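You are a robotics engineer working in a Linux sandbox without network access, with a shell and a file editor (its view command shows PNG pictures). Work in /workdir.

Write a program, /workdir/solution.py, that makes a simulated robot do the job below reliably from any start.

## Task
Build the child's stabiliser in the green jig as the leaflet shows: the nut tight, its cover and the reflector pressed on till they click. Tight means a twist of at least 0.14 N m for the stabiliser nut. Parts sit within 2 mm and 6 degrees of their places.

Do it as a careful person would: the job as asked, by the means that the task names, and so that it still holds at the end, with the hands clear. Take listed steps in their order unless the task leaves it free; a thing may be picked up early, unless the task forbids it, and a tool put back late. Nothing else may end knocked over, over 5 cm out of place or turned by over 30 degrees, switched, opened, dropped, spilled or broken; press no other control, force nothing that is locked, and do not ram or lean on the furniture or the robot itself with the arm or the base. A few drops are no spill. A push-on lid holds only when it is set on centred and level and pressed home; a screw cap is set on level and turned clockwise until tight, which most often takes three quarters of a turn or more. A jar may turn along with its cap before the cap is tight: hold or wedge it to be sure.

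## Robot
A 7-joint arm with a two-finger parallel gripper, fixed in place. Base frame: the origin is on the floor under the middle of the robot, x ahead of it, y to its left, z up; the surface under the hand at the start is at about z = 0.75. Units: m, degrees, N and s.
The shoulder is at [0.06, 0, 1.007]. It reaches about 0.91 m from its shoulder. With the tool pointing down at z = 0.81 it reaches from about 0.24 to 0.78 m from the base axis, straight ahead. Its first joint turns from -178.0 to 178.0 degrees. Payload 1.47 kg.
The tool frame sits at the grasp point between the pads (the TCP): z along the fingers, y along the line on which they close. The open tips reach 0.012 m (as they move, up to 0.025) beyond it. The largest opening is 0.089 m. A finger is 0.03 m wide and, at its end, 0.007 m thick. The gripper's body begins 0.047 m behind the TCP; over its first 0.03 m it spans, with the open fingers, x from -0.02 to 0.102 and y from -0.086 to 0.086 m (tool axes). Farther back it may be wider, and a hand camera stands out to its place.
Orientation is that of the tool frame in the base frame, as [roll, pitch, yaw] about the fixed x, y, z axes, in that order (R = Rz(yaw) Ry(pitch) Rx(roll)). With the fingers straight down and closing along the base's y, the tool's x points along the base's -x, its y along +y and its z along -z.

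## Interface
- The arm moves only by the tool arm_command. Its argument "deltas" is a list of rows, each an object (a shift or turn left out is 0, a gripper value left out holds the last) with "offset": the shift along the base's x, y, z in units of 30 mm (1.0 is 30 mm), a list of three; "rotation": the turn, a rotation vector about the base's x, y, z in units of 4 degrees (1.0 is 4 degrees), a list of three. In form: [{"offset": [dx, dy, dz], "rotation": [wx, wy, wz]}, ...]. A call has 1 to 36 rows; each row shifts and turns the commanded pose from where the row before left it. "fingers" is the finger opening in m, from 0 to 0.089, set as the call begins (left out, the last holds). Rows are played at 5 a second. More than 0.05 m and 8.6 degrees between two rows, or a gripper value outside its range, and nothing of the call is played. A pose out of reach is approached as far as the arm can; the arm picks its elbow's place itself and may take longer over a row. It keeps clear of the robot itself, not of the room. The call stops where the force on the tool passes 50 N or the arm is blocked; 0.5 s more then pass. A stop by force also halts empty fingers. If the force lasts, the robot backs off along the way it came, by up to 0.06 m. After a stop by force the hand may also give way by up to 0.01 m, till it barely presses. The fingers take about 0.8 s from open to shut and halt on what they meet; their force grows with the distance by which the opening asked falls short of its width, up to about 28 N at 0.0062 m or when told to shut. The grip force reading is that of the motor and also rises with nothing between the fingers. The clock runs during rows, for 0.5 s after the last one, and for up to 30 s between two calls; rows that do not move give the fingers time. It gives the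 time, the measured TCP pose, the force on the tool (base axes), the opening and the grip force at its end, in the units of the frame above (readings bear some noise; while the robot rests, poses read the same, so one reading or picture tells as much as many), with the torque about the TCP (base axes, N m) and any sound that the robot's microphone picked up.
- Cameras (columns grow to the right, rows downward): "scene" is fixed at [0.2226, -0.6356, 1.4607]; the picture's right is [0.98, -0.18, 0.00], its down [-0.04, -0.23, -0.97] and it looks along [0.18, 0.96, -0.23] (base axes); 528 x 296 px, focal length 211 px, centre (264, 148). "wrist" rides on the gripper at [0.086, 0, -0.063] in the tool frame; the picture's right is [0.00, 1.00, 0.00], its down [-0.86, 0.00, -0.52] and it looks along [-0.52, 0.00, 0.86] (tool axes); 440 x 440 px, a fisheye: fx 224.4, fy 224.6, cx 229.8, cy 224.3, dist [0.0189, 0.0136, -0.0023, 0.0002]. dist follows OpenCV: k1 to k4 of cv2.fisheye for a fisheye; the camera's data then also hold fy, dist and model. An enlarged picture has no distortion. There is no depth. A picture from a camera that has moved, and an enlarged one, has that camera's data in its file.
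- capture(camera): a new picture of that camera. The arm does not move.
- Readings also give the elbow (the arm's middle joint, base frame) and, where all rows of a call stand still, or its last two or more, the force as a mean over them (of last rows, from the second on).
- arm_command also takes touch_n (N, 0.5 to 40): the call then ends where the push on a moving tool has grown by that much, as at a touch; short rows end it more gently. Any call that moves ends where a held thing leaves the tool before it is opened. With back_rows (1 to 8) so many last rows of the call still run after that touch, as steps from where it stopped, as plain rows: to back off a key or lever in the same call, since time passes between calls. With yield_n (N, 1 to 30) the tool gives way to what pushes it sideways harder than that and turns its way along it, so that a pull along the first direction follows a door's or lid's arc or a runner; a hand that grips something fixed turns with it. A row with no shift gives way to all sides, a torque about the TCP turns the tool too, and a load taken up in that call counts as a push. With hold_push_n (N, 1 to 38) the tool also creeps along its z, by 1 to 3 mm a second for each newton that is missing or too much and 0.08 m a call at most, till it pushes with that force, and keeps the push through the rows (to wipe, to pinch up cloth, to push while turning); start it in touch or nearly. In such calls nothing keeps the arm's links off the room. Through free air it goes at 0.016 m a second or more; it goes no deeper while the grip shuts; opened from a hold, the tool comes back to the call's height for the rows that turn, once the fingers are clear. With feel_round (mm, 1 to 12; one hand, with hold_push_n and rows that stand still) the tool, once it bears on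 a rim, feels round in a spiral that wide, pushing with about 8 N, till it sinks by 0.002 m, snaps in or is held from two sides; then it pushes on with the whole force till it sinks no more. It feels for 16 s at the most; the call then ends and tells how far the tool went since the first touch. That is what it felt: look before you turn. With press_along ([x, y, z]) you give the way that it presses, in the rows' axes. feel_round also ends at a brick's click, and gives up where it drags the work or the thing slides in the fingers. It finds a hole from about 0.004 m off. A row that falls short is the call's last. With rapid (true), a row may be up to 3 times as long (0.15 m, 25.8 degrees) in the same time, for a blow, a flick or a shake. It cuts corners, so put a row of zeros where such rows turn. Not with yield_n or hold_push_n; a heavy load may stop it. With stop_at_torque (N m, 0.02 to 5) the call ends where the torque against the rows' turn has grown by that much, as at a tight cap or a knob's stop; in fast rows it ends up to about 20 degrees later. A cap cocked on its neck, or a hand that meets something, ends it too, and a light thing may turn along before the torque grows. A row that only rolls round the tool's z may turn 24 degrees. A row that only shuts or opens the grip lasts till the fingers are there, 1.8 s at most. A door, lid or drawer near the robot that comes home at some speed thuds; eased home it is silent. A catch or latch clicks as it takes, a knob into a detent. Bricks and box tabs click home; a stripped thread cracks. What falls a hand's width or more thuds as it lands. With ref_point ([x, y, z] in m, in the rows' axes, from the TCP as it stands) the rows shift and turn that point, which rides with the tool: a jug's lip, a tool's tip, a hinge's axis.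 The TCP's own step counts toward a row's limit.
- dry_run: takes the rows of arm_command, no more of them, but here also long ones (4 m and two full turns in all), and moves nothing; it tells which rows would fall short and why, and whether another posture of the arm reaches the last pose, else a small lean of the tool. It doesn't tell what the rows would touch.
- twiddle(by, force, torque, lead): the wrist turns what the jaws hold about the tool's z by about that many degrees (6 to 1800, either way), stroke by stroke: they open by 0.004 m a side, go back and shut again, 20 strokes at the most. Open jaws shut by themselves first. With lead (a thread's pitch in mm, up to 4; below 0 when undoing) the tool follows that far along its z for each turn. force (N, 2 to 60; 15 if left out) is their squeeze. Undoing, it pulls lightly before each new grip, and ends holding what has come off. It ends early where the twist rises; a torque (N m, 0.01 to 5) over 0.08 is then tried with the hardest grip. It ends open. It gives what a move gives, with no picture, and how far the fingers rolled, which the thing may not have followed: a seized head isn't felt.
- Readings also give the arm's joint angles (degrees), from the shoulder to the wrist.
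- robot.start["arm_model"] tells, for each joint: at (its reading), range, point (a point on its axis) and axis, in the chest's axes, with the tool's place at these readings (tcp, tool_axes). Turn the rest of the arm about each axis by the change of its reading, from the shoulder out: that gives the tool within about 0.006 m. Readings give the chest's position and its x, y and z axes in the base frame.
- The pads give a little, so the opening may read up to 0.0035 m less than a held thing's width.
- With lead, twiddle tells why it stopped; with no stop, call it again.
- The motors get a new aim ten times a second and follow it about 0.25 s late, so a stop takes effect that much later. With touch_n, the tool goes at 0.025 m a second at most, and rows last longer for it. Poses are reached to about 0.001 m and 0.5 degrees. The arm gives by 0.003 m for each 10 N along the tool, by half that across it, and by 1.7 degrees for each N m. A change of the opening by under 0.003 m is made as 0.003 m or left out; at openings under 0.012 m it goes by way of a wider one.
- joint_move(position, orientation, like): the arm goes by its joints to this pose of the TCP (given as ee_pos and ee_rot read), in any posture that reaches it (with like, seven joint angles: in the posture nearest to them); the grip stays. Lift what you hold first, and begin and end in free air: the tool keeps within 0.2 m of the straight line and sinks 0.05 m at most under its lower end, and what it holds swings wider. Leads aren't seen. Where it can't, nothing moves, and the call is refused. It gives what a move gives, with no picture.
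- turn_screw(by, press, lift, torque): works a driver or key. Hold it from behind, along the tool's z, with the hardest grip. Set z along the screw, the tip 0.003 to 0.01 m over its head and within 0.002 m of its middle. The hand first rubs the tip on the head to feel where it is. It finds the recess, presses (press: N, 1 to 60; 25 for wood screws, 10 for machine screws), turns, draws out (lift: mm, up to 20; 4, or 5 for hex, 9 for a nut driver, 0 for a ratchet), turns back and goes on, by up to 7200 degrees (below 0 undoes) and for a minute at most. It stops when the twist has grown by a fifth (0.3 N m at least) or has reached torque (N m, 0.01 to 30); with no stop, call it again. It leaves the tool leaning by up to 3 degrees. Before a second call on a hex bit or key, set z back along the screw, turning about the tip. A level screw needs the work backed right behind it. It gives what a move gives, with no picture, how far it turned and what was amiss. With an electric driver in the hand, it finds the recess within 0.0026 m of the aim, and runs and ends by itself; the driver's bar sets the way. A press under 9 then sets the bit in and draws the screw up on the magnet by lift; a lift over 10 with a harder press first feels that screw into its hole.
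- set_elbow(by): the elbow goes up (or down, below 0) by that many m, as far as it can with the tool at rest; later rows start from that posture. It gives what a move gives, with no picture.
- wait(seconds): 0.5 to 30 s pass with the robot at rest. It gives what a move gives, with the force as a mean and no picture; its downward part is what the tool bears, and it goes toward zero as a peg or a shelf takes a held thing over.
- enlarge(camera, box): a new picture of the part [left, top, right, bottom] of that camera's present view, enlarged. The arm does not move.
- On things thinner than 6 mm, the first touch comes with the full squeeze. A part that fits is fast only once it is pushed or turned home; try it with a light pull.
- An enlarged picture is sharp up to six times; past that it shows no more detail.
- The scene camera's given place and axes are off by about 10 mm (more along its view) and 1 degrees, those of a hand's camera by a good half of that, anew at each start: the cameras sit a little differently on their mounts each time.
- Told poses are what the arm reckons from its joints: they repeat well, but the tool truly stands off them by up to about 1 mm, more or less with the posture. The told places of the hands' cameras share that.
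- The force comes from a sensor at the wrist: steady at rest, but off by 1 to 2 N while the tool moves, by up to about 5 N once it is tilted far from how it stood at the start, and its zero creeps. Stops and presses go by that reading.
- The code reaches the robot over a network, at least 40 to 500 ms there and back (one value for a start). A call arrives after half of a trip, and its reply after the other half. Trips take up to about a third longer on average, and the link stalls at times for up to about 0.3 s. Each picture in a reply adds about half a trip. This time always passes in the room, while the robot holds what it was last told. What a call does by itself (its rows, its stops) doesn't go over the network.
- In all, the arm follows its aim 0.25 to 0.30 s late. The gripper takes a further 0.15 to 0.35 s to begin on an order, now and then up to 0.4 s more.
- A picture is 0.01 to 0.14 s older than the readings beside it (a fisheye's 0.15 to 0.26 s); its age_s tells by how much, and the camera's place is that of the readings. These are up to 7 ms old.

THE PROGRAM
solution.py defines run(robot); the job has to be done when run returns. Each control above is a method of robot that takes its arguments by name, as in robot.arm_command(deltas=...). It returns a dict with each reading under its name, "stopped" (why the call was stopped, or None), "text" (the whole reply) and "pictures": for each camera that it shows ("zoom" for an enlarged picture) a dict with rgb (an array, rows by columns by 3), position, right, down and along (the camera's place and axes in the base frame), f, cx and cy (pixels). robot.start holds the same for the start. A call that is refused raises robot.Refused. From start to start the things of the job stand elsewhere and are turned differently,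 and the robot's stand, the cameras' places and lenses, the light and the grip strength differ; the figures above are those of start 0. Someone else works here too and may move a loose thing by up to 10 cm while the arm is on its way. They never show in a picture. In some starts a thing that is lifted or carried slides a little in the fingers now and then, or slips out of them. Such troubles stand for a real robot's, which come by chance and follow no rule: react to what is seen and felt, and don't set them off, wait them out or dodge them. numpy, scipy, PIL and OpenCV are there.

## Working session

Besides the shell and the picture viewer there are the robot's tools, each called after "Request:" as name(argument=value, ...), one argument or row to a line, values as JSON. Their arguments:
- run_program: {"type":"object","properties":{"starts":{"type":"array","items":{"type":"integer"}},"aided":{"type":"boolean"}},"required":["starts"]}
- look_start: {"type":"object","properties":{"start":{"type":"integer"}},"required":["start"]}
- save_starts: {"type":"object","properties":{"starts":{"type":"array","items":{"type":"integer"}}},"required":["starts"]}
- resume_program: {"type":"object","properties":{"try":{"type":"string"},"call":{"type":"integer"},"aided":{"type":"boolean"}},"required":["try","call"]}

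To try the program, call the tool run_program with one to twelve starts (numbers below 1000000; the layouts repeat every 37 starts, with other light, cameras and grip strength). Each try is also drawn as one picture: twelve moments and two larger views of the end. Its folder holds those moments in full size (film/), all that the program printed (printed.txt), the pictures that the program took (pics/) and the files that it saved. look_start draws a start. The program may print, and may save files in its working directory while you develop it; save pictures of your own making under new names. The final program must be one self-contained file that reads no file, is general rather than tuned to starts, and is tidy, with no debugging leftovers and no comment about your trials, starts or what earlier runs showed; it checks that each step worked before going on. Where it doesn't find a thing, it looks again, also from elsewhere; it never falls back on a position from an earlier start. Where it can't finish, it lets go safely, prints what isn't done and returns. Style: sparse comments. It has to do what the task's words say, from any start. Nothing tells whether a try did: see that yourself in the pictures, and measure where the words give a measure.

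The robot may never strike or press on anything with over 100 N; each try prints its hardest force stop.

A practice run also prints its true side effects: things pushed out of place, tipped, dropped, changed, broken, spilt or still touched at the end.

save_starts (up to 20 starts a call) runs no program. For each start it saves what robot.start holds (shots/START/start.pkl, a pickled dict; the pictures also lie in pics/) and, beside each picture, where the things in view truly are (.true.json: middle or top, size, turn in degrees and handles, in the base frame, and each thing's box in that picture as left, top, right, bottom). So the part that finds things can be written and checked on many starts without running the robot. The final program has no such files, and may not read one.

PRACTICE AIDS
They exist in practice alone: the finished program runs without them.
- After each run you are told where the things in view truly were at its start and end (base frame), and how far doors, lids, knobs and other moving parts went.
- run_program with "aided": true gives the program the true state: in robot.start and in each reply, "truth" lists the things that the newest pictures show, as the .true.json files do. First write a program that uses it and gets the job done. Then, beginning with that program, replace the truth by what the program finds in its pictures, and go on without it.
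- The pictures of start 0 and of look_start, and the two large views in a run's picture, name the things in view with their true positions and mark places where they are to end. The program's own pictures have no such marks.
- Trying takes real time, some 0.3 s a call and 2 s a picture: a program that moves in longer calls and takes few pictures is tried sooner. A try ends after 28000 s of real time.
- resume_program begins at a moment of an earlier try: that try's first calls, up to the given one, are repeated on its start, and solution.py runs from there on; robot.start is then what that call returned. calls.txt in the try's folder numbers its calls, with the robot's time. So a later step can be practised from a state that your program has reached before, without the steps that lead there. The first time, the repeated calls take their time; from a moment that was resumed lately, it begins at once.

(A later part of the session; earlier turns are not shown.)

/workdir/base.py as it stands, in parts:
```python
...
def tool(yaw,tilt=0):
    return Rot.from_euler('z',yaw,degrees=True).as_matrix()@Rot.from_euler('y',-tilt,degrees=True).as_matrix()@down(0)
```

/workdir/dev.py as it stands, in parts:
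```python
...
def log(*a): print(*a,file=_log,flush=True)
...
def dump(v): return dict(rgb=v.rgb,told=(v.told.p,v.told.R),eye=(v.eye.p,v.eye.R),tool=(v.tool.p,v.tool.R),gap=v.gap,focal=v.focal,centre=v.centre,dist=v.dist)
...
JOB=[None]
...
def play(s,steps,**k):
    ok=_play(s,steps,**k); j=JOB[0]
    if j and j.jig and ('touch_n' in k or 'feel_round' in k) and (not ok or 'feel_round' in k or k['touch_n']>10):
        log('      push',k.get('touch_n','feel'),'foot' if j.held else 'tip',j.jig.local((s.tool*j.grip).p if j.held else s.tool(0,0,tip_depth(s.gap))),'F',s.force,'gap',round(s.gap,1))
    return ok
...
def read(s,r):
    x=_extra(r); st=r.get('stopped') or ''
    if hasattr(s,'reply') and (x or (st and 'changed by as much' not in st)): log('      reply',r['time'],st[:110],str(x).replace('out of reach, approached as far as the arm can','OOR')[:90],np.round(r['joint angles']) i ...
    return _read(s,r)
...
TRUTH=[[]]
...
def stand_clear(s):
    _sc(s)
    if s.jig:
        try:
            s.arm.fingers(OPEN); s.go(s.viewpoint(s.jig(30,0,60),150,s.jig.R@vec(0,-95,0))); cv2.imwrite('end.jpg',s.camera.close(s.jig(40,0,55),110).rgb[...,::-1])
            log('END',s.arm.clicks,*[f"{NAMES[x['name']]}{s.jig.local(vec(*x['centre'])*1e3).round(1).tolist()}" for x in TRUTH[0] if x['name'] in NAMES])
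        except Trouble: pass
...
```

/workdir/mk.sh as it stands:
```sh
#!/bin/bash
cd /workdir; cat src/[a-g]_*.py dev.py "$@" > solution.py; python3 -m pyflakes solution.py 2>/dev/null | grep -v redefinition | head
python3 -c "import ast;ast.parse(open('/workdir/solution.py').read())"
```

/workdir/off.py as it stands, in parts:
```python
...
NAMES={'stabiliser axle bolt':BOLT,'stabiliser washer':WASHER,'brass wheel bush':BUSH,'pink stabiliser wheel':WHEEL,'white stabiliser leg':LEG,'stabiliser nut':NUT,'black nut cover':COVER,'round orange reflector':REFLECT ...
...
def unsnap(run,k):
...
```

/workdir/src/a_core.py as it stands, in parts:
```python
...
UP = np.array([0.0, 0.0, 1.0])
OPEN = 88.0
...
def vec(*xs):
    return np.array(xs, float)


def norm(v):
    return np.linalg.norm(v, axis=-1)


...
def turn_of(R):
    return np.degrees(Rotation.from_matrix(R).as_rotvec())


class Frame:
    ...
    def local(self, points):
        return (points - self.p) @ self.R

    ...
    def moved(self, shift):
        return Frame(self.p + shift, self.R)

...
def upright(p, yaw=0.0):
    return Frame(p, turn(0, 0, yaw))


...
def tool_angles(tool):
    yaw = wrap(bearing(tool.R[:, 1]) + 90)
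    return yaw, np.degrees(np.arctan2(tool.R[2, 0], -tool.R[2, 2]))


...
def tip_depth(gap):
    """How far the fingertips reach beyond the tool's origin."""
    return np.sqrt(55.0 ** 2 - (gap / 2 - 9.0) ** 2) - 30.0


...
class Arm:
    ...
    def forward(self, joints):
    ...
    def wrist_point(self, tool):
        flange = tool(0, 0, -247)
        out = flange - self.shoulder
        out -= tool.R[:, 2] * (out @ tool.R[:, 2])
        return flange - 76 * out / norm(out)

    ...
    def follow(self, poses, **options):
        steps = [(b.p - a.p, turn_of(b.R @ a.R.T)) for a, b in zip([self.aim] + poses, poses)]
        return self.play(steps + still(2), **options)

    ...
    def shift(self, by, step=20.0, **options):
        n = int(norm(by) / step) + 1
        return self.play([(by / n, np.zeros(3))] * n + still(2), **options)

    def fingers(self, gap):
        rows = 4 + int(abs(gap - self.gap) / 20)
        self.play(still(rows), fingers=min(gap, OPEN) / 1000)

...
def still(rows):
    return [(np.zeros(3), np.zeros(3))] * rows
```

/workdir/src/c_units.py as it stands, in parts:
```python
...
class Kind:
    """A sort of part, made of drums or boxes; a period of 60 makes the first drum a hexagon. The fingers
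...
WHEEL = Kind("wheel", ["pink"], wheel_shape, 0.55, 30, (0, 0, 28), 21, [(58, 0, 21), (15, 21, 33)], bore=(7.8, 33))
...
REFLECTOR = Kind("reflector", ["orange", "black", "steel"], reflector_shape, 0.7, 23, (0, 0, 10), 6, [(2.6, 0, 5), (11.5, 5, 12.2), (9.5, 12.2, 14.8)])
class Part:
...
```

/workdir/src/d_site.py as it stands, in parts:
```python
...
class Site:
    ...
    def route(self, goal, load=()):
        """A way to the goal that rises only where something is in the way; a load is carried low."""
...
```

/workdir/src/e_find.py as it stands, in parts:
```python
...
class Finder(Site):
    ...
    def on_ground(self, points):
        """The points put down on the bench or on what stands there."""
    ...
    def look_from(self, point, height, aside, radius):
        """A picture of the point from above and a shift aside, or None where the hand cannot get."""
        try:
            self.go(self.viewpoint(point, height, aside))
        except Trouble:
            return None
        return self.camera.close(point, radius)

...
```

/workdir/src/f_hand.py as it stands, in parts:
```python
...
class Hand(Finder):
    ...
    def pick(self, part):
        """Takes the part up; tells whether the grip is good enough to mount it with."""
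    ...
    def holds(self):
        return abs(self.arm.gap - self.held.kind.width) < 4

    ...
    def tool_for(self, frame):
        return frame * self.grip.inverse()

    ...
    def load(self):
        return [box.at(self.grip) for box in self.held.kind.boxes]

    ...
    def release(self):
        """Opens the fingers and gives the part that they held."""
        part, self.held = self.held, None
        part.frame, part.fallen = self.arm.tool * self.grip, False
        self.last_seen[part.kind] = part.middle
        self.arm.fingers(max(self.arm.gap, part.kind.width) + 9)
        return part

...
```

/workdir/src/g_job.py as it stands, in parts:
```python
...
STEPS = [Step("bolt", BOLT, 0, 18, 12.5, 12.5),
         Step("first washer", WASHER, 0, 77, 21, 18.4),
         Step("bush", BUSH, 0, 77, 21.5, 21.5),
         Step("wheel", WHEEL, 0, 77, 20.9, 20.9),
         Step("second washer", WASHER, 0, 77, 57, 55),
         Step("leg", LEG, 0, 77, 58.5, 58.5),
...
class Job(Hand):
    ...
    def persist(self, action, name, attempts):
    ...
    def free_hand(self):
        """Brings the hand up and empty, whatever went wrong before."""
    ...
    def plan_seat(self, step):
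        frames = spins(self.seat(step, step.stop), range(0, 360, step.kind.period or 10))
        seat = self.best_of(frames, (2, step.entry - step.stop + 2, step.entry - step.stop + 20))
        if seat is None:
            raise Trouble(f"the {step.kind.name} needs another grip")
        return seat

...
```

```bash
cd /workdir && cat off.py mo.py; ls runs/032_start11 | head -20; head -3 runs/032_start11/calls.txt; grep -n "o03[3-6]" runs/032_start11/log.txt; grep -n "o00[6-9]\|o01[0-3]" runs/032_start11/log.txt; ls runs/*/l[0-9]*.pkl | wc -l
```

```text
import pickle,glob,sys,time
for f in sorted(glob.glob('/workdir/src/*.py')): exec(compile(open(f).read(),f,'exec'))
np.set_printoptions(precision=2,suppress=True,linewidth=170)
from PIL import Image
def mk(d):
    v=View.__new__(View)
    v.rgb=d['rgb']; v.smooth=cv2.GaussianBlur(v.rgb.astype(np.float32),(0,0),0.8)
    v.told=Frame(*d['told']); v.eye=Frame(*d['eye']); v.tool=Frame(*d['tool']); v.gap=d['gap']; v.focal=d['focal']; v.centre=d['centre']; v.dist=d['dist']
    return v
def load(run):
    L=pickle.load(open(f'/workdir/runs/{run}/log.pkl','rb'))
    L['cal']=[mk(d) for d in L['cal']]
    L['views']=[(mk(a),mk(b)) for a,b in L['views']]
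    L['jig']=Frame(*L['jig']); L['leaflet']=Frame(*L['leaflet'])
    return L
RUNS=['009_start0']+[f'010_start{k}' for k in (1,2,4,7,8,9,12,13,16,18)]
def draw(view,pts,img=None,k=2,col=(255,0,0),r=1):
    if img is None: img=cv2.resize(view.rgb,None,fx=k,fy=k,interpolation=cv2.INTER_CUBIC)
    for p in (view.project(pts)+0.5)*k-0.5:
        if np.isfinite(p).all() and abs(p).max()<5000: cv2.circle(img,(int(round(p[0]*8)),int(round(p[1]*8))),r*6,col,-1,cv2.LINE_AA,3)
    return img
def sheet(ims,cols,size=None,out='/workdir/pics/a.png'):
    if size: ims=[cv2.resize(i,(size,int(size*i.shape[0]/i.shape[1])),interpolation=cv2.INTER_AREA if size<i.shape[1] else cv2.INTER_CUBIC) for i in ims]
    h=max(i.shape[0] for i in ims); w=max(i.shape[1] for i in ims)
    o=np.zeros((h*((len(ims)+cols-1)//cols),w*cols,3),np.uint8)
    for k,i in enumerate(ims): o[k//cols*h:k//cols*h+i.shape[0],k%cols*w:k%cols*w+i.shape[1]]=i
    Image.fromarray(o).save(out)
import json
def pic(path,E=Frame((0,0,0)),gap=88):
    d=json.load(open(path+'.json')); d=dict(d); d['rgb']=np.array(Image.open(path+'.png').convert('RGB'))
    return d
NAMES={'stabiliser axle bolt':BOLT,'stabiliser washer':WASHER,'brass wheel bush':BUSH,'pink stabiliser wheel':WHEEL,'white stabiliser leg':LEG,'stabiliser nut':NUT,'black nut cover':COVER,'round orange reflector':REFLECTOR}
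def truth(L):
    o=[]
    for x in L['truth']:
        if x['name'] in NAMES:
            k=NAMES[x['name']]; F=upright((x['centre'][0]*1e3,x['centre'][1]*1e3,x['foot_top_z'][0]*1e3),x['yaw'])
            o.append(Part(k,F*Frame((-76,0,0)) if k is LEG else F))
    return o
def screens(L): return [SHEET.at(L['leaflet']*SHEET_SLOPE),POST.at(L['jig'])]
def survey(run,k):
    d=pickle.load(open(f'/workdir/runs/{run}/survey{k}.pkl','rb')); d['views']=[mk(v) for v in d['views']]; d['jig']=Frame(*d['jig']); d['leaflet']=Frame(*d['leaflet']); return d
def crop(v,p,r,size=300):
    x,y=v.project(p); h=r*v.scale(p); k=size/2/h
    return cv2.warpAffine(v.rgb,np.array([[k,0,size/2-k*x],[0,k,size/2-k*y]]),(size,size),flags=cv2.INTER_CUBIC)

def unsnap(run,k):
    def un(x):
        if isinstance(x,list): return [un(v) for v in x]
        if isinstance(x,tuple) and x and isinstance(x[0],str):
            if x[0]=='K': return globals()[x[1].upper()]
            if x[0]=='S': return [s for s in STEPS if s.name==x[1]][0]
            if x[0]=='D': return {un(a):un(b) for a,b in x[1]}
            if x[0]=='O':
                o=object.__new__(globals()[x[1]]); vars(o).update({k:un(v) for k,v in x[2].items()}); return o
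        return x
    s=un(pickle.load(open(f'/workdir/runs/{run}/s{k}.pkl','rb'))); s.camera.arm=s.arm; return s
import sys,glob,cv2,numpy as np
from PIL import Image
run=sys.argv[1]; size=int(sys.argv[2]); ims=[]
for n in sys.argv[3:]:
    r=run
    if ':' in n: r,n=n.split(':')
    f=glob.glob(f'/workdir/runs/{r}/o{int(n):03d}_*.jpg')[0] if n.isdigit() else f'/workdir/runs/{r}/{n}.jpg'
    im=np.array(Image.open(f))
    for k in range(im.shape[1]//im.shape[0]):
        t=cv2.resize(im[:,k*im.shape[0]:(k+1)*im.shape[0]],(size,size),interpolation=cv2.INTER_AREA); cv2.putText(t,n,(3,14),0,0.5,(0,255,255),1); ims.append(t)
c=min(len(ims),1320//size); o=np.zeros((size*((len(ims)+c-1)//c),size*c,3),np.uint8)
for k,i in enumerate(ims): o[k//c*size:k//c*size+size,k%c*size:k%c*size+size]=i
Image.fromarray(o).save('/workdir/pics/a.png')
calls.txt
end.jpg
film
film.png
l006.pkl
l016.pkl
l033.pkl
l037.pkl
l043.pkl
l056.pkl
l060.pkl
l123.pkl
l124.pkl
l125.pkl
l126.pkl
l127.pkl
l128.pkl
l129.pkl
l130.pkl
l131.pkl
1 1.8 s arm_command
2 5.5 s joint_move
3 6.6 s wait
85:     o033 LOCATE washer guess [214.5  14.6   0. ] 0.77 [213.6  15.6   0.1] true-est [-0.7  1.2  0.2] tilt 180 est 0
88:     o034 measure washer 0.78 [213.9  15.6  -0.1] lean 0 moved [-0.3  0.   0. ]
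91:     o035 pinpoint washer 0.76 [213.8  15.6   0.3] lean 0 moved [-0.1  0.  -0.3]
92:     o036 pinpoint washer 0.90 [213.7  15.5   0.2] lean 0 moved [-0.1  0.   0. ]
17:     o006 LOCATE bolt guess [-22.  -49.6   0. ] 0.52 [-24.7 -48.6  33.1] true-est [-0.6  0.3 -1.9] tilt 0 est 0
20:     o007 measure bolt 0.79 [-25.  -48.6  -0.1] lean 0 moved [0.1 0.  0.1]
23:     o008 pinpoint bolt 0.71 [-24.8 -48.3   0.4] lean 0 moved [-0.1  0.4 -0.5]
24:     o009 pinpoint bolt 0.77 [-24.7 -48.2   0.4] lean 0 moved [ 0.   0.1 -0. ]
25:     o010 regauge bolt 0.61 [-24.4 -48.    0.4] lean 0 moved [ 0.  -0.6  0. ]
26:     o011 regauge bolt 0.53 [-22.4 -49.2  -4.9] lean 5 moved [ 0.6 -0.1  0.5]
29:     o012 regauge bolt 0.29 [-0.8 -0.1 32.6] lean 1 moved [-0.5  0.4  0. ]
30:     o013 regauge bolt 0.30 [17.2 -2.6 18.6] lean 23 moved [ 0.4  0.  -0.1]
139
```

```bash
cd /workdir && python3 mo.py 032_start11 330 7 9 10 11 12 13 34 36; sed -n 120,150p runs/032_start11/calls.txt | tr '\n' ';'; sed -n 88,97p runs/032_start11/log.txt
```

```text
120 296.3 s arm_command;121 296.4 s enlarge;122 298.3 s arm_command;123 300.0 s arm_command;124 301.6 s arm_command;125 301.7 s enlarge;126 303.1 s arm_command;127 305.2 s arm_command;128 307.2 s arm_command;129 308.8 s arm_command;130 308.9 s enlarge;131 310.9 s arm_command;132 316.0 s arm_command;133 316.1 s enlarge;134 318.7 s arm_command;135 321.1 s arm_command;136 321.2 s enlarge;137 323.8 s arm_command;138 325.4 s arm_command;139 327.5 s arm_command;140 327.6 s enlarge;141 329.8 s arm_command;142 333.0 s arm_command;143 334.9 s arm_command;144 336.9 s arm_command;145 338.0 s wait;146 340.3 s arm_command;147 343.1 s arm_command;148 345.9 s arm_command;149 346.1 s enlarge;150 349.5 s arm_command;     o034 measure washer 0.78 [213.9  15.6  -0.1] lean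 0 moved [-0.3  0.   0. ]
  measure cpu 0.1 true-est [-0.9  1.5 -0.9] tilt 180 est 0
  plan_pick cpu 0.2 washer angles [-40.   0.] gap 39 room 8.0 pad [ 0.   0.  22.9]
     o035 pinpoint washer 0.76 [213.8  15.6   0.3] lean 0 moved [-0.1  0.  -0.3]
     o036 pinpoint washer 0.90 [213.7  15.5   0.2] lean 0 moved [-0.1  0.   0. ]
      reply 383.7 stopped in row 2: the force on the tool passed its limit at 50 N (the readings are from after the stop); the c {} 
  TROUBLE in pick the washer is not in the fingers s5
[389s] seek washer
     o037 LOCATE washer guess [214.4  21.1   0. ] 0.60 [213.4  23.3   0.7] lean 0
  plan_pick cpu 0.5 cover angles [-110.    0.] gap 40 room 8.0 pad [-9.  -0.  17.9]
```

View /workdir/pics/a.png

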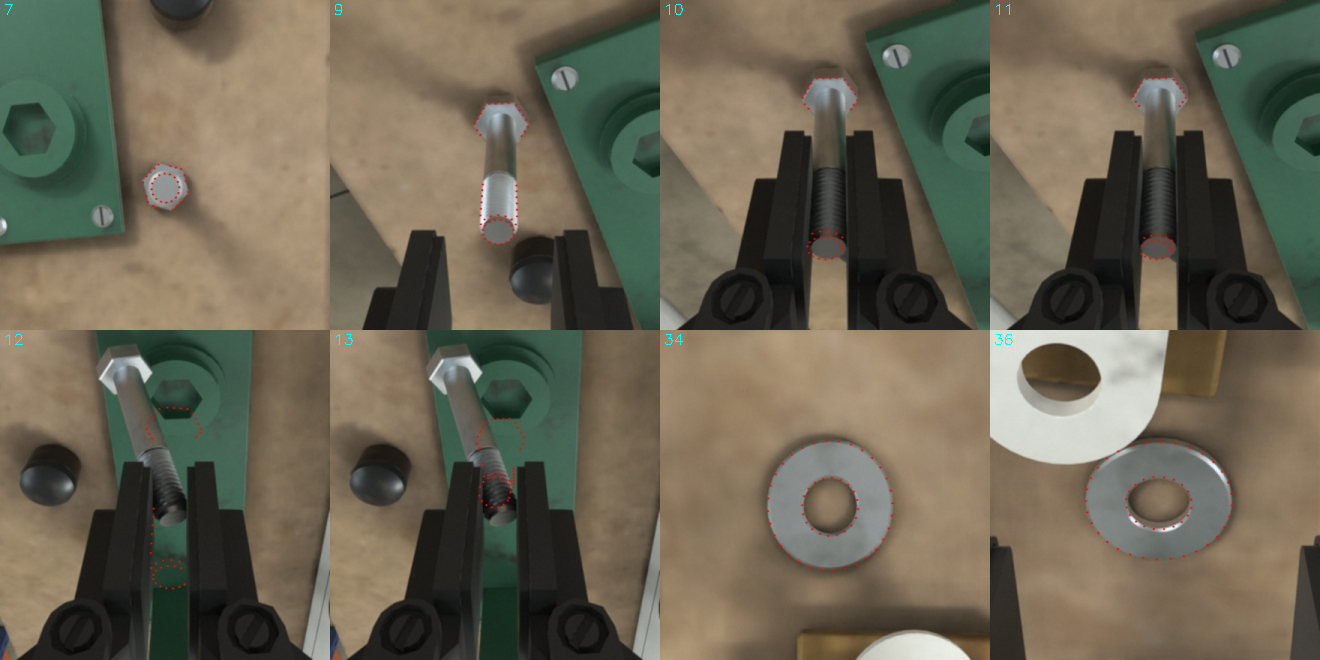

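```bash
cd /workdir && awk '$2>366 && $2<392' runs/032_start11/calls.txt | tr '\n' ';'; ls runs/032_start11/film | head -30; python3 - <<'E'
exec(open('off.py').read())
s=unsnap('032_start11',5); print(s.jig.local(s.arm.tool.p), s.arm.gap, s.arm.force, s.arm.joints, tool_angles(s.arm.tool), tip_depth(s.arm.gap))
for g in (0,10,17,25,30,39,60,88): print(g, round(tip_depth(g),1))
E
```

```text
156 368.0 s arm_command;157 368.1 s enlarge;158 371.1 s arm_command;159 377.3 s arm_command;160 377.4 s enlarge;161 379.9 s arm_command;162 381.6 s arm_command;163 383.7 s arm_command;164 384.8 s wait;165 386.8 s arm_command;166 389.3 s arm_command;167 391.8 s arm_command;00_0s.png
01_37s.png
02_105s.png
03_163s.png
04_242s.png
05_337s.png
06_534s.png
07_734s.png
08_1017s.png
09_1197s.png
10_1400s.png
11_1599s.png
[215.15  16.05  26.84] 0.0 [ 0.2 -0.4  0.4] [ 37.3  32.8  -9.  105.3   7.4  42.4  64.2] (np.float64(-39.9001745330138), np.float64(-0.1000001523085939)) 24.258639865002145
0 24.3
10 24.9
17 25.0
25 24.9
30 24.7
39 24.0
60 20.8
88 12.4
```

```bash
cd /workdir && python3 - <<'E'
exec(open('off.py').read())
for k in (4,5):
    s=unsnap('032_start0',k); a=s.arm
    T,piv,ax=a.forward(a.joints)
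    print(a.joints, 'tool',s.jig.local(a.tool.p), tool_angles(a.tool)); print(s.jig.local(piv)); print('base',piv[3], 'model wrist',s.jig.local(a.wrist_point(a.tool)))
    print('leaflet',s.jig.local(s.leaflet.p), s.leaflet.yaw-s.jig.yaw, [ (p.kind.name,s.jig.local(p.middle).round()) for p in s.loose if p.kind is WHEEL])
E
grep -c . runs/032_start0/log.txt
```

```text
[-16.1 109.1  80.1 109.5 -36.3  33.9 -79.8] tool [-275.85   23.53   79.57] (np.float64(128.88497142111999), np.float64(79.6418738893446))
[[ -38.53 -527.63  257.17]
 [ -38.53 -527.63  257.17]
 [ 204.1  -394.26  161.31]
 [ 176.59 -350.36  152.78]
 [ -40.3   -77.6   109.73]
 [ -40.3   -77.6   109.73]
 [-129.42    7.37  106.61]]
base [337.61 -26.2  902.61] model wrist [-45.68 -76.7  140.91]
leaflet [59.56 77.94  0.  ] 1.0386141208252155 [('wheel', array([-279.,  157.,   16.]))]
[-13.3 108.1  81.8 104.7 -25.5  41.3 -89. ] tool [-279.95   21.56   92.17] (np.float64(134.6774896748251), np.float64(83.86766811117076))
[[ -38.53 -527.63  257.17]
 [ -38.53 -527.63  257.17]
 [ 198.68 -381.72  166.16]
 [ 169.46 -338.67  159.04]
 [ -35.49  -56.95  115.27]
 [ -35.49  -56.95  115.27]
 [-131.46   19.93  108.07]]
base [340.81 -12.9  908.87] model wrist [-37.09 -54.58 137.  ]
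leaflet [59.56 77.94  0.  ] 1.0386141208252155 [('wheel', array([-279.,  157.,   16.]))]
426
```

View /workdir/runs/032_start0/film/06_337s.png

```text
The path /workdir/runs/032_start0/film/06_337s.png does not exist. Please provide a valid path.
```

```bash
cd /workdir && ls runs/032_start0/film; python3 -c "
import pickle,numpy as np
s=pickle.load(open('shots/0/start.pkl','rb')); m=s['arm_model']
for k in m: print(k, np.round(m[k],3).tolist() if not isinstance(m[k],str) else m[k])
"
```

```text
00_0s.png
01_29s.png
02_56s.png
03_125s.png
04_158s.png
05_213s.png
06_277s.png
07_371s.png
08_478s.png
09_654s.png
10_815s.png
11_979s.png
at [64.62, -2.07, 0.23, 98.75, 0.0, 83.31, -115.12]
range [[-175.0, 175.0], [-116.0, 118.0], [-175.0, 175.0], [-3.0, 181.0], [-175.0, 175.0], [-95.0, 178.0], [-175.0, 175.0]]
point [[0.06, 0.0, 0.0], [0.06, 0.0, 0.0], [0.056, -0.01, 0.293], [0.078, 0.038, 0.295], [0.226, 0.354, 0.332], [0.226, 0.354, 0.332], [0.258, 0.423, 0.235]]
axis [[0.0, 0.0, 1.0], [-0.904, 0.429, 0.0], [-0.016, -0.033, 0.999], [-0.905, 0.425, -0.0], [0.422, 0.899, -0.116], [-0.905, 0.425, -0.0], [0.0, 0.0, -1.0]]Traceback (most recent call last):
  File "<string>", line 4, in <module>
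    for k in m: print(k, np.round(m[k],3).tolist() if not isinstance(m[k],str) else m[k])
                         ~~~~~~~~^^^^^^^^
    return _wrapfunc(a, 'round', decimals=decimals, out=out)
    return _wrapit(obj, method, *args, **kwds)
    result = getattr(arr, method)(*args, **kwds)
numpy._core._exceptions._UFuncOutputCastingError: Cannot cast ufunc 'multiply' output from dtype('float64') to dtype('bool') with casting rule 'same_kind'
```

View /workdir/runs/032_start0/film/07_371s.png

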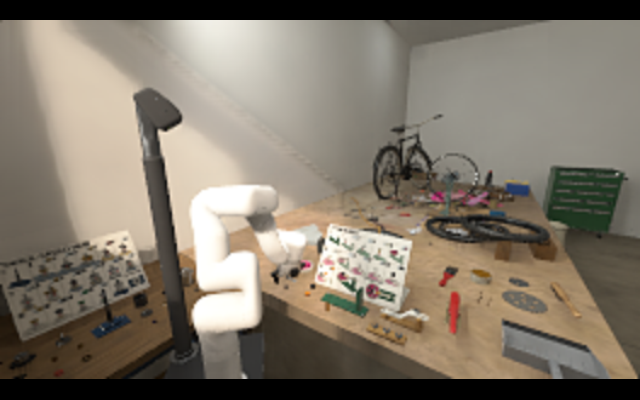

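```bash
cd /workdir && python3 mo.py 032_start9 220 63 67 68 032_start14:17 032_start7:12 032_start9:85
```

```text
(no output)
```

View /workdir/pics/a.png

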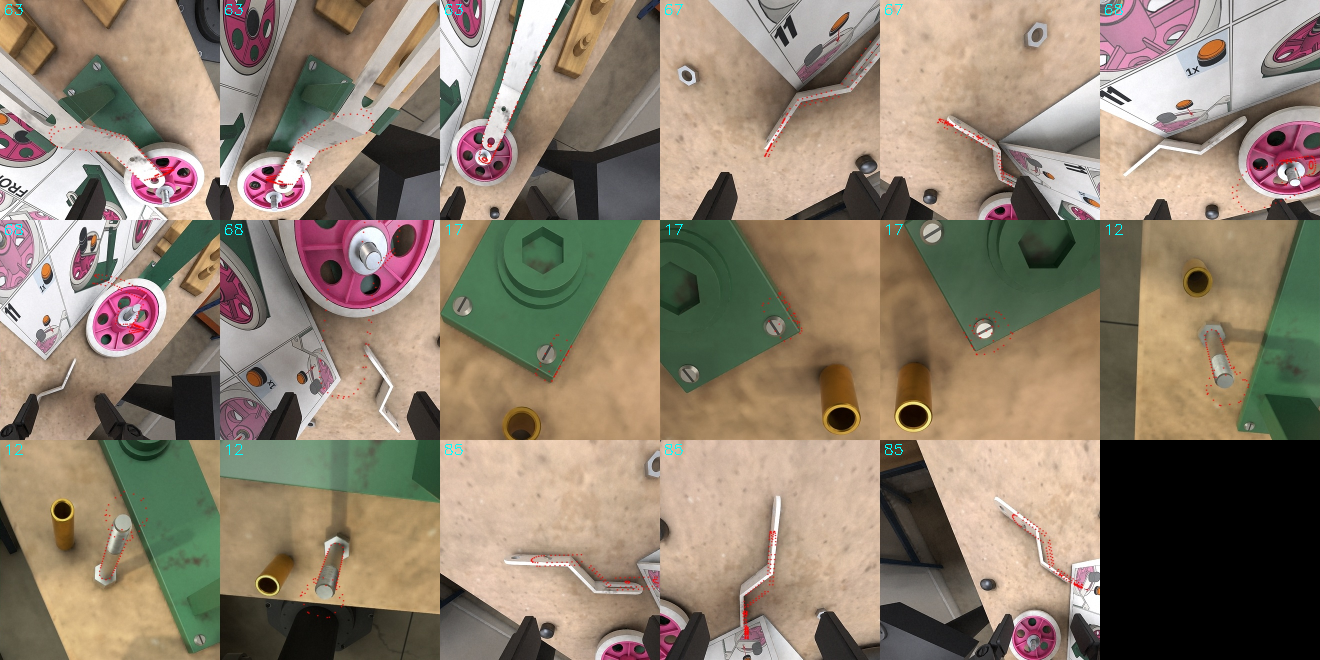

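```bash
cd /workdir && nproc && python3 - <<'E'
exec(open('off.py').read())
import collections
c=collections.Counter()
for f in sorted(glob.glob('runs/*/l[0-9]*.pkl')):
    d=pickle.load(open(f,'rb'))
    t=[x for x in d.get('truth') or [] if NAMES.get(x['name']) and NAMES[x['name']].name==d['kind']]
    g=d['guess']
    if t:
        x=min(t,key=lambda x:norm(vec(*x['centre'])[:2]*1e3-g[:2])); c[(f.split('/')[1],d['kind'],int(round(x['tilt']/5)*5), int(norm(vec(*x['centre'])[:2]*1e3-g[:2])>45))]+=1
    else: c[(f.split('/')[1],d['kind'],None)]+=1
print(dict(c)); print(x); print(d.keys())
E
```

```text
2
{('023_start5', 'leg', 0, 0): 2, ('023_start5', 'leg', 0, 1): 1, ('024_start5', 'washer', 0, 0): 13, ('025_start1', 'nut', 0, 0): 2, ('025_start1', 'wheel', 0, 0): 1, ('025_start1', 'leg', 0, 0): 1, ('025_start5', 'cover', 0, 0): 1, ('029_start16', 'bush', 90, 0): 1, ('029_start2', 'reflector', 30, 0): 3, ('029_start6', 'bush', 0, 1): 3, ('032_start0', 'bolt', 0, 0): 2, ('032_start0', 'bolt', 95, 0): 3, ('032_start0', 'washer', 0, 0): 13, ('032_start11', 'bolt', 0, 0): 1, ('032_start11', 'bolt', 95, 0): 1, ('032_start11', 'washer', 180, 0): 2, ('032_start11', 'washer', None): 1, ('032_start11', 'bush', 45, 0): 1, ('032_start11', 'bush', 0, 0): 1, ('032_start11', 'reflector', 75, 1): 19, ('032_start11', 'reflector', 75, 0): 2, ('032_start12', 'bolt', 0, 0): 12, ('032_start12', 'bush', 90, 0): 1, ('032_start14', 'nut', 0, 0): 1, ('032_start14', 'nut', 0, 1): 12, ('032_start7', 'reflector', 0, 0): 1, ('032_start7', 'bolt', 0, 0): 12, ('032_start9', 'bolt', 95, 0): 1, ('032_start9', 'leg', 0, 0): 1, ('032_start9', 'leg', 90, 1): 10, ('032_start9', 'leg', 90, 0): 14}
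{'name': 'white stabiliser leg', 'centre': [0.176, 0.617, 0.763], 'size': [0.178, 0.026, 0.04], 'yaw': 29.0, 'tilt': 90, 'foot_top_z': [0.75, 0.776]}
dict_keys(['views', 'kind', 'guess', 'known', 'boxes', 'level', 'tint', 'truth'])
```

```bash
cd /workdir && cp -r src src_032 && cat > gen.py <<'E'

def run(robot):
    job=Job(robot); JOB[0]=job; arm=job.arm
    job.persist(job.find_way_about,"x",3)
    rng=np.random.default_rng(int(abs(job.jig.p[:2]).sum())+1)
    k=int(rng.choice([0,1,3,4,5,5]))
    try:
        for _ in range(k):
            job.placed,job.clicks=None,arm.clicks
            job.persist(job.mount,job.todo[0].name,2); job.todo.pop(0)
    except Lost: return
    n=0
    order=[p for p in job.loose]; rng.shuffle(order)
    for part in order:
        kind=part.kind
        try:
            job.free_hand()
            if part not in job.loose: continue
            job.pick(part)
            step=[s for s in STEPS if s.kind is kind][-1]
            goal=job.tool_for(job.plan_seat(step).moved(UP*(step.entry-step.stop+15))) if kind is not REFLECTOR or k>5 else job.tool_for(job.plan_seat(step).moved(UP*40))
            way=job.route(goal,job.load()); j=int(rng.integers(0,len(way)))
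            if j: arm.follow(way[:j])
            arm.shift(UP*rng.uniform(1,35))
            up=arm.aim.p[2]-way[max(j-1,0)].p[2]
            rest=[p.moved(UP*max(up,0)) for p in way[j:j+3]]; a=arm.aim
            at=(arm.tool*job.grip)(kind.middle)
            log('  DROP',kind.name,job.jig.local(at).round())
            arm.play([(q.p-p.p,turn_of(q.R@p.R.T)) for p,q in zip([a]+rest,rest)]+still(3),fingers=(arm.gap+7)/1000)
            job.release(); arm.rest(); arm.shift(UP*40); arm.fingers(OPEN)
            wide=job.look_from(at*(1,1,0)+UP*job.level,330,upright((0,0,0),rng.uniform(0,360))(70,0,0),175)
            others=[p.middle for p in job.loose+job.built if p.kind is kind]+[vec(*c) for c in DONE]
            t=[x for x in TRUTH[0] if NAMES.get(x['name'])==kind.name and all(norm(vec(*x['centre'])*1e3-o)>7 for o in others)]
            if not t or wide is None: log('  not seen'); continue
            x=min(t,key=lambda x:norm(vec(*x['centre'])*1e3-at)); c=vec(*x['centre'])*1e3
            spot=wide.eye.p+(c-wide.eye.p)*(job.level+8-wide.eye.p[2])/(c[2]-wide.eye.p[2])+np.r_[rng.normal(0,kind.size/5,2),0]
            spot=job.on_ground(spot); job.looks+=1
            asides=[upright((0,0,0),job.jig.yaw+120*i+50*job.looks)(70,0,0) for i in range(3)]
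            views=[v for v in (job.look_from(spot+UP*10,150+1.5*kind.size,a,kind.size*1.2+30) for a in asides) if v]
            t=[y for y in TRUTH[0] if y['name']==x['name'] and norm(vec(*y['centre'])*1e3-c)<15]
            x=t[0] if t else x
            n+=1; pickle.dump(dict(views=[dump(v) for v in views],wide=dump(wide),kind=kind.name,guess=spot,truth=x,job=_plain(job)),open(f'd{n:02d}.pkl','wb'))
            log('  LIES',kind.name,job.jig.local(c).round(),'tilt',x['tilt'],'elbow',arm.reply['elbow'])
            lo,hi=x['foot_top_z']; DONE.append(c)
            fake=Kind(kind.name,kind.stuffs,None,0,0,(0,0,0),0,[(min(kind.size,60),0,(hi-lo)*1e3)])
            job.loose.append(Part(fake,upright((c[0],c[1],lo*1e3))))
        except (Trouble,Lost) as e:
            log('  skip',kind.name,e); arm.rest()
            if job.held and not job.holds(): job.release()
    job.stand_clear()
DONE=[]
_pl=_plain
def _plain(x):
    if isinstance(x,Kind) and x.from_above is None: return ('F',x.name,x.drums)
    return _pl(x)
E
./mk.sh gen.py; python3 sub.py 2>/dev/null; cat sub.py
```

```text
def sub(p,*pairs):
    s=open(p).read()
    for a,b in pairs:
        assert s.count(a)==1,(p,a,s.count(a))
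        s=s.replace(a,b)
    open(p,'w').write(s)
```

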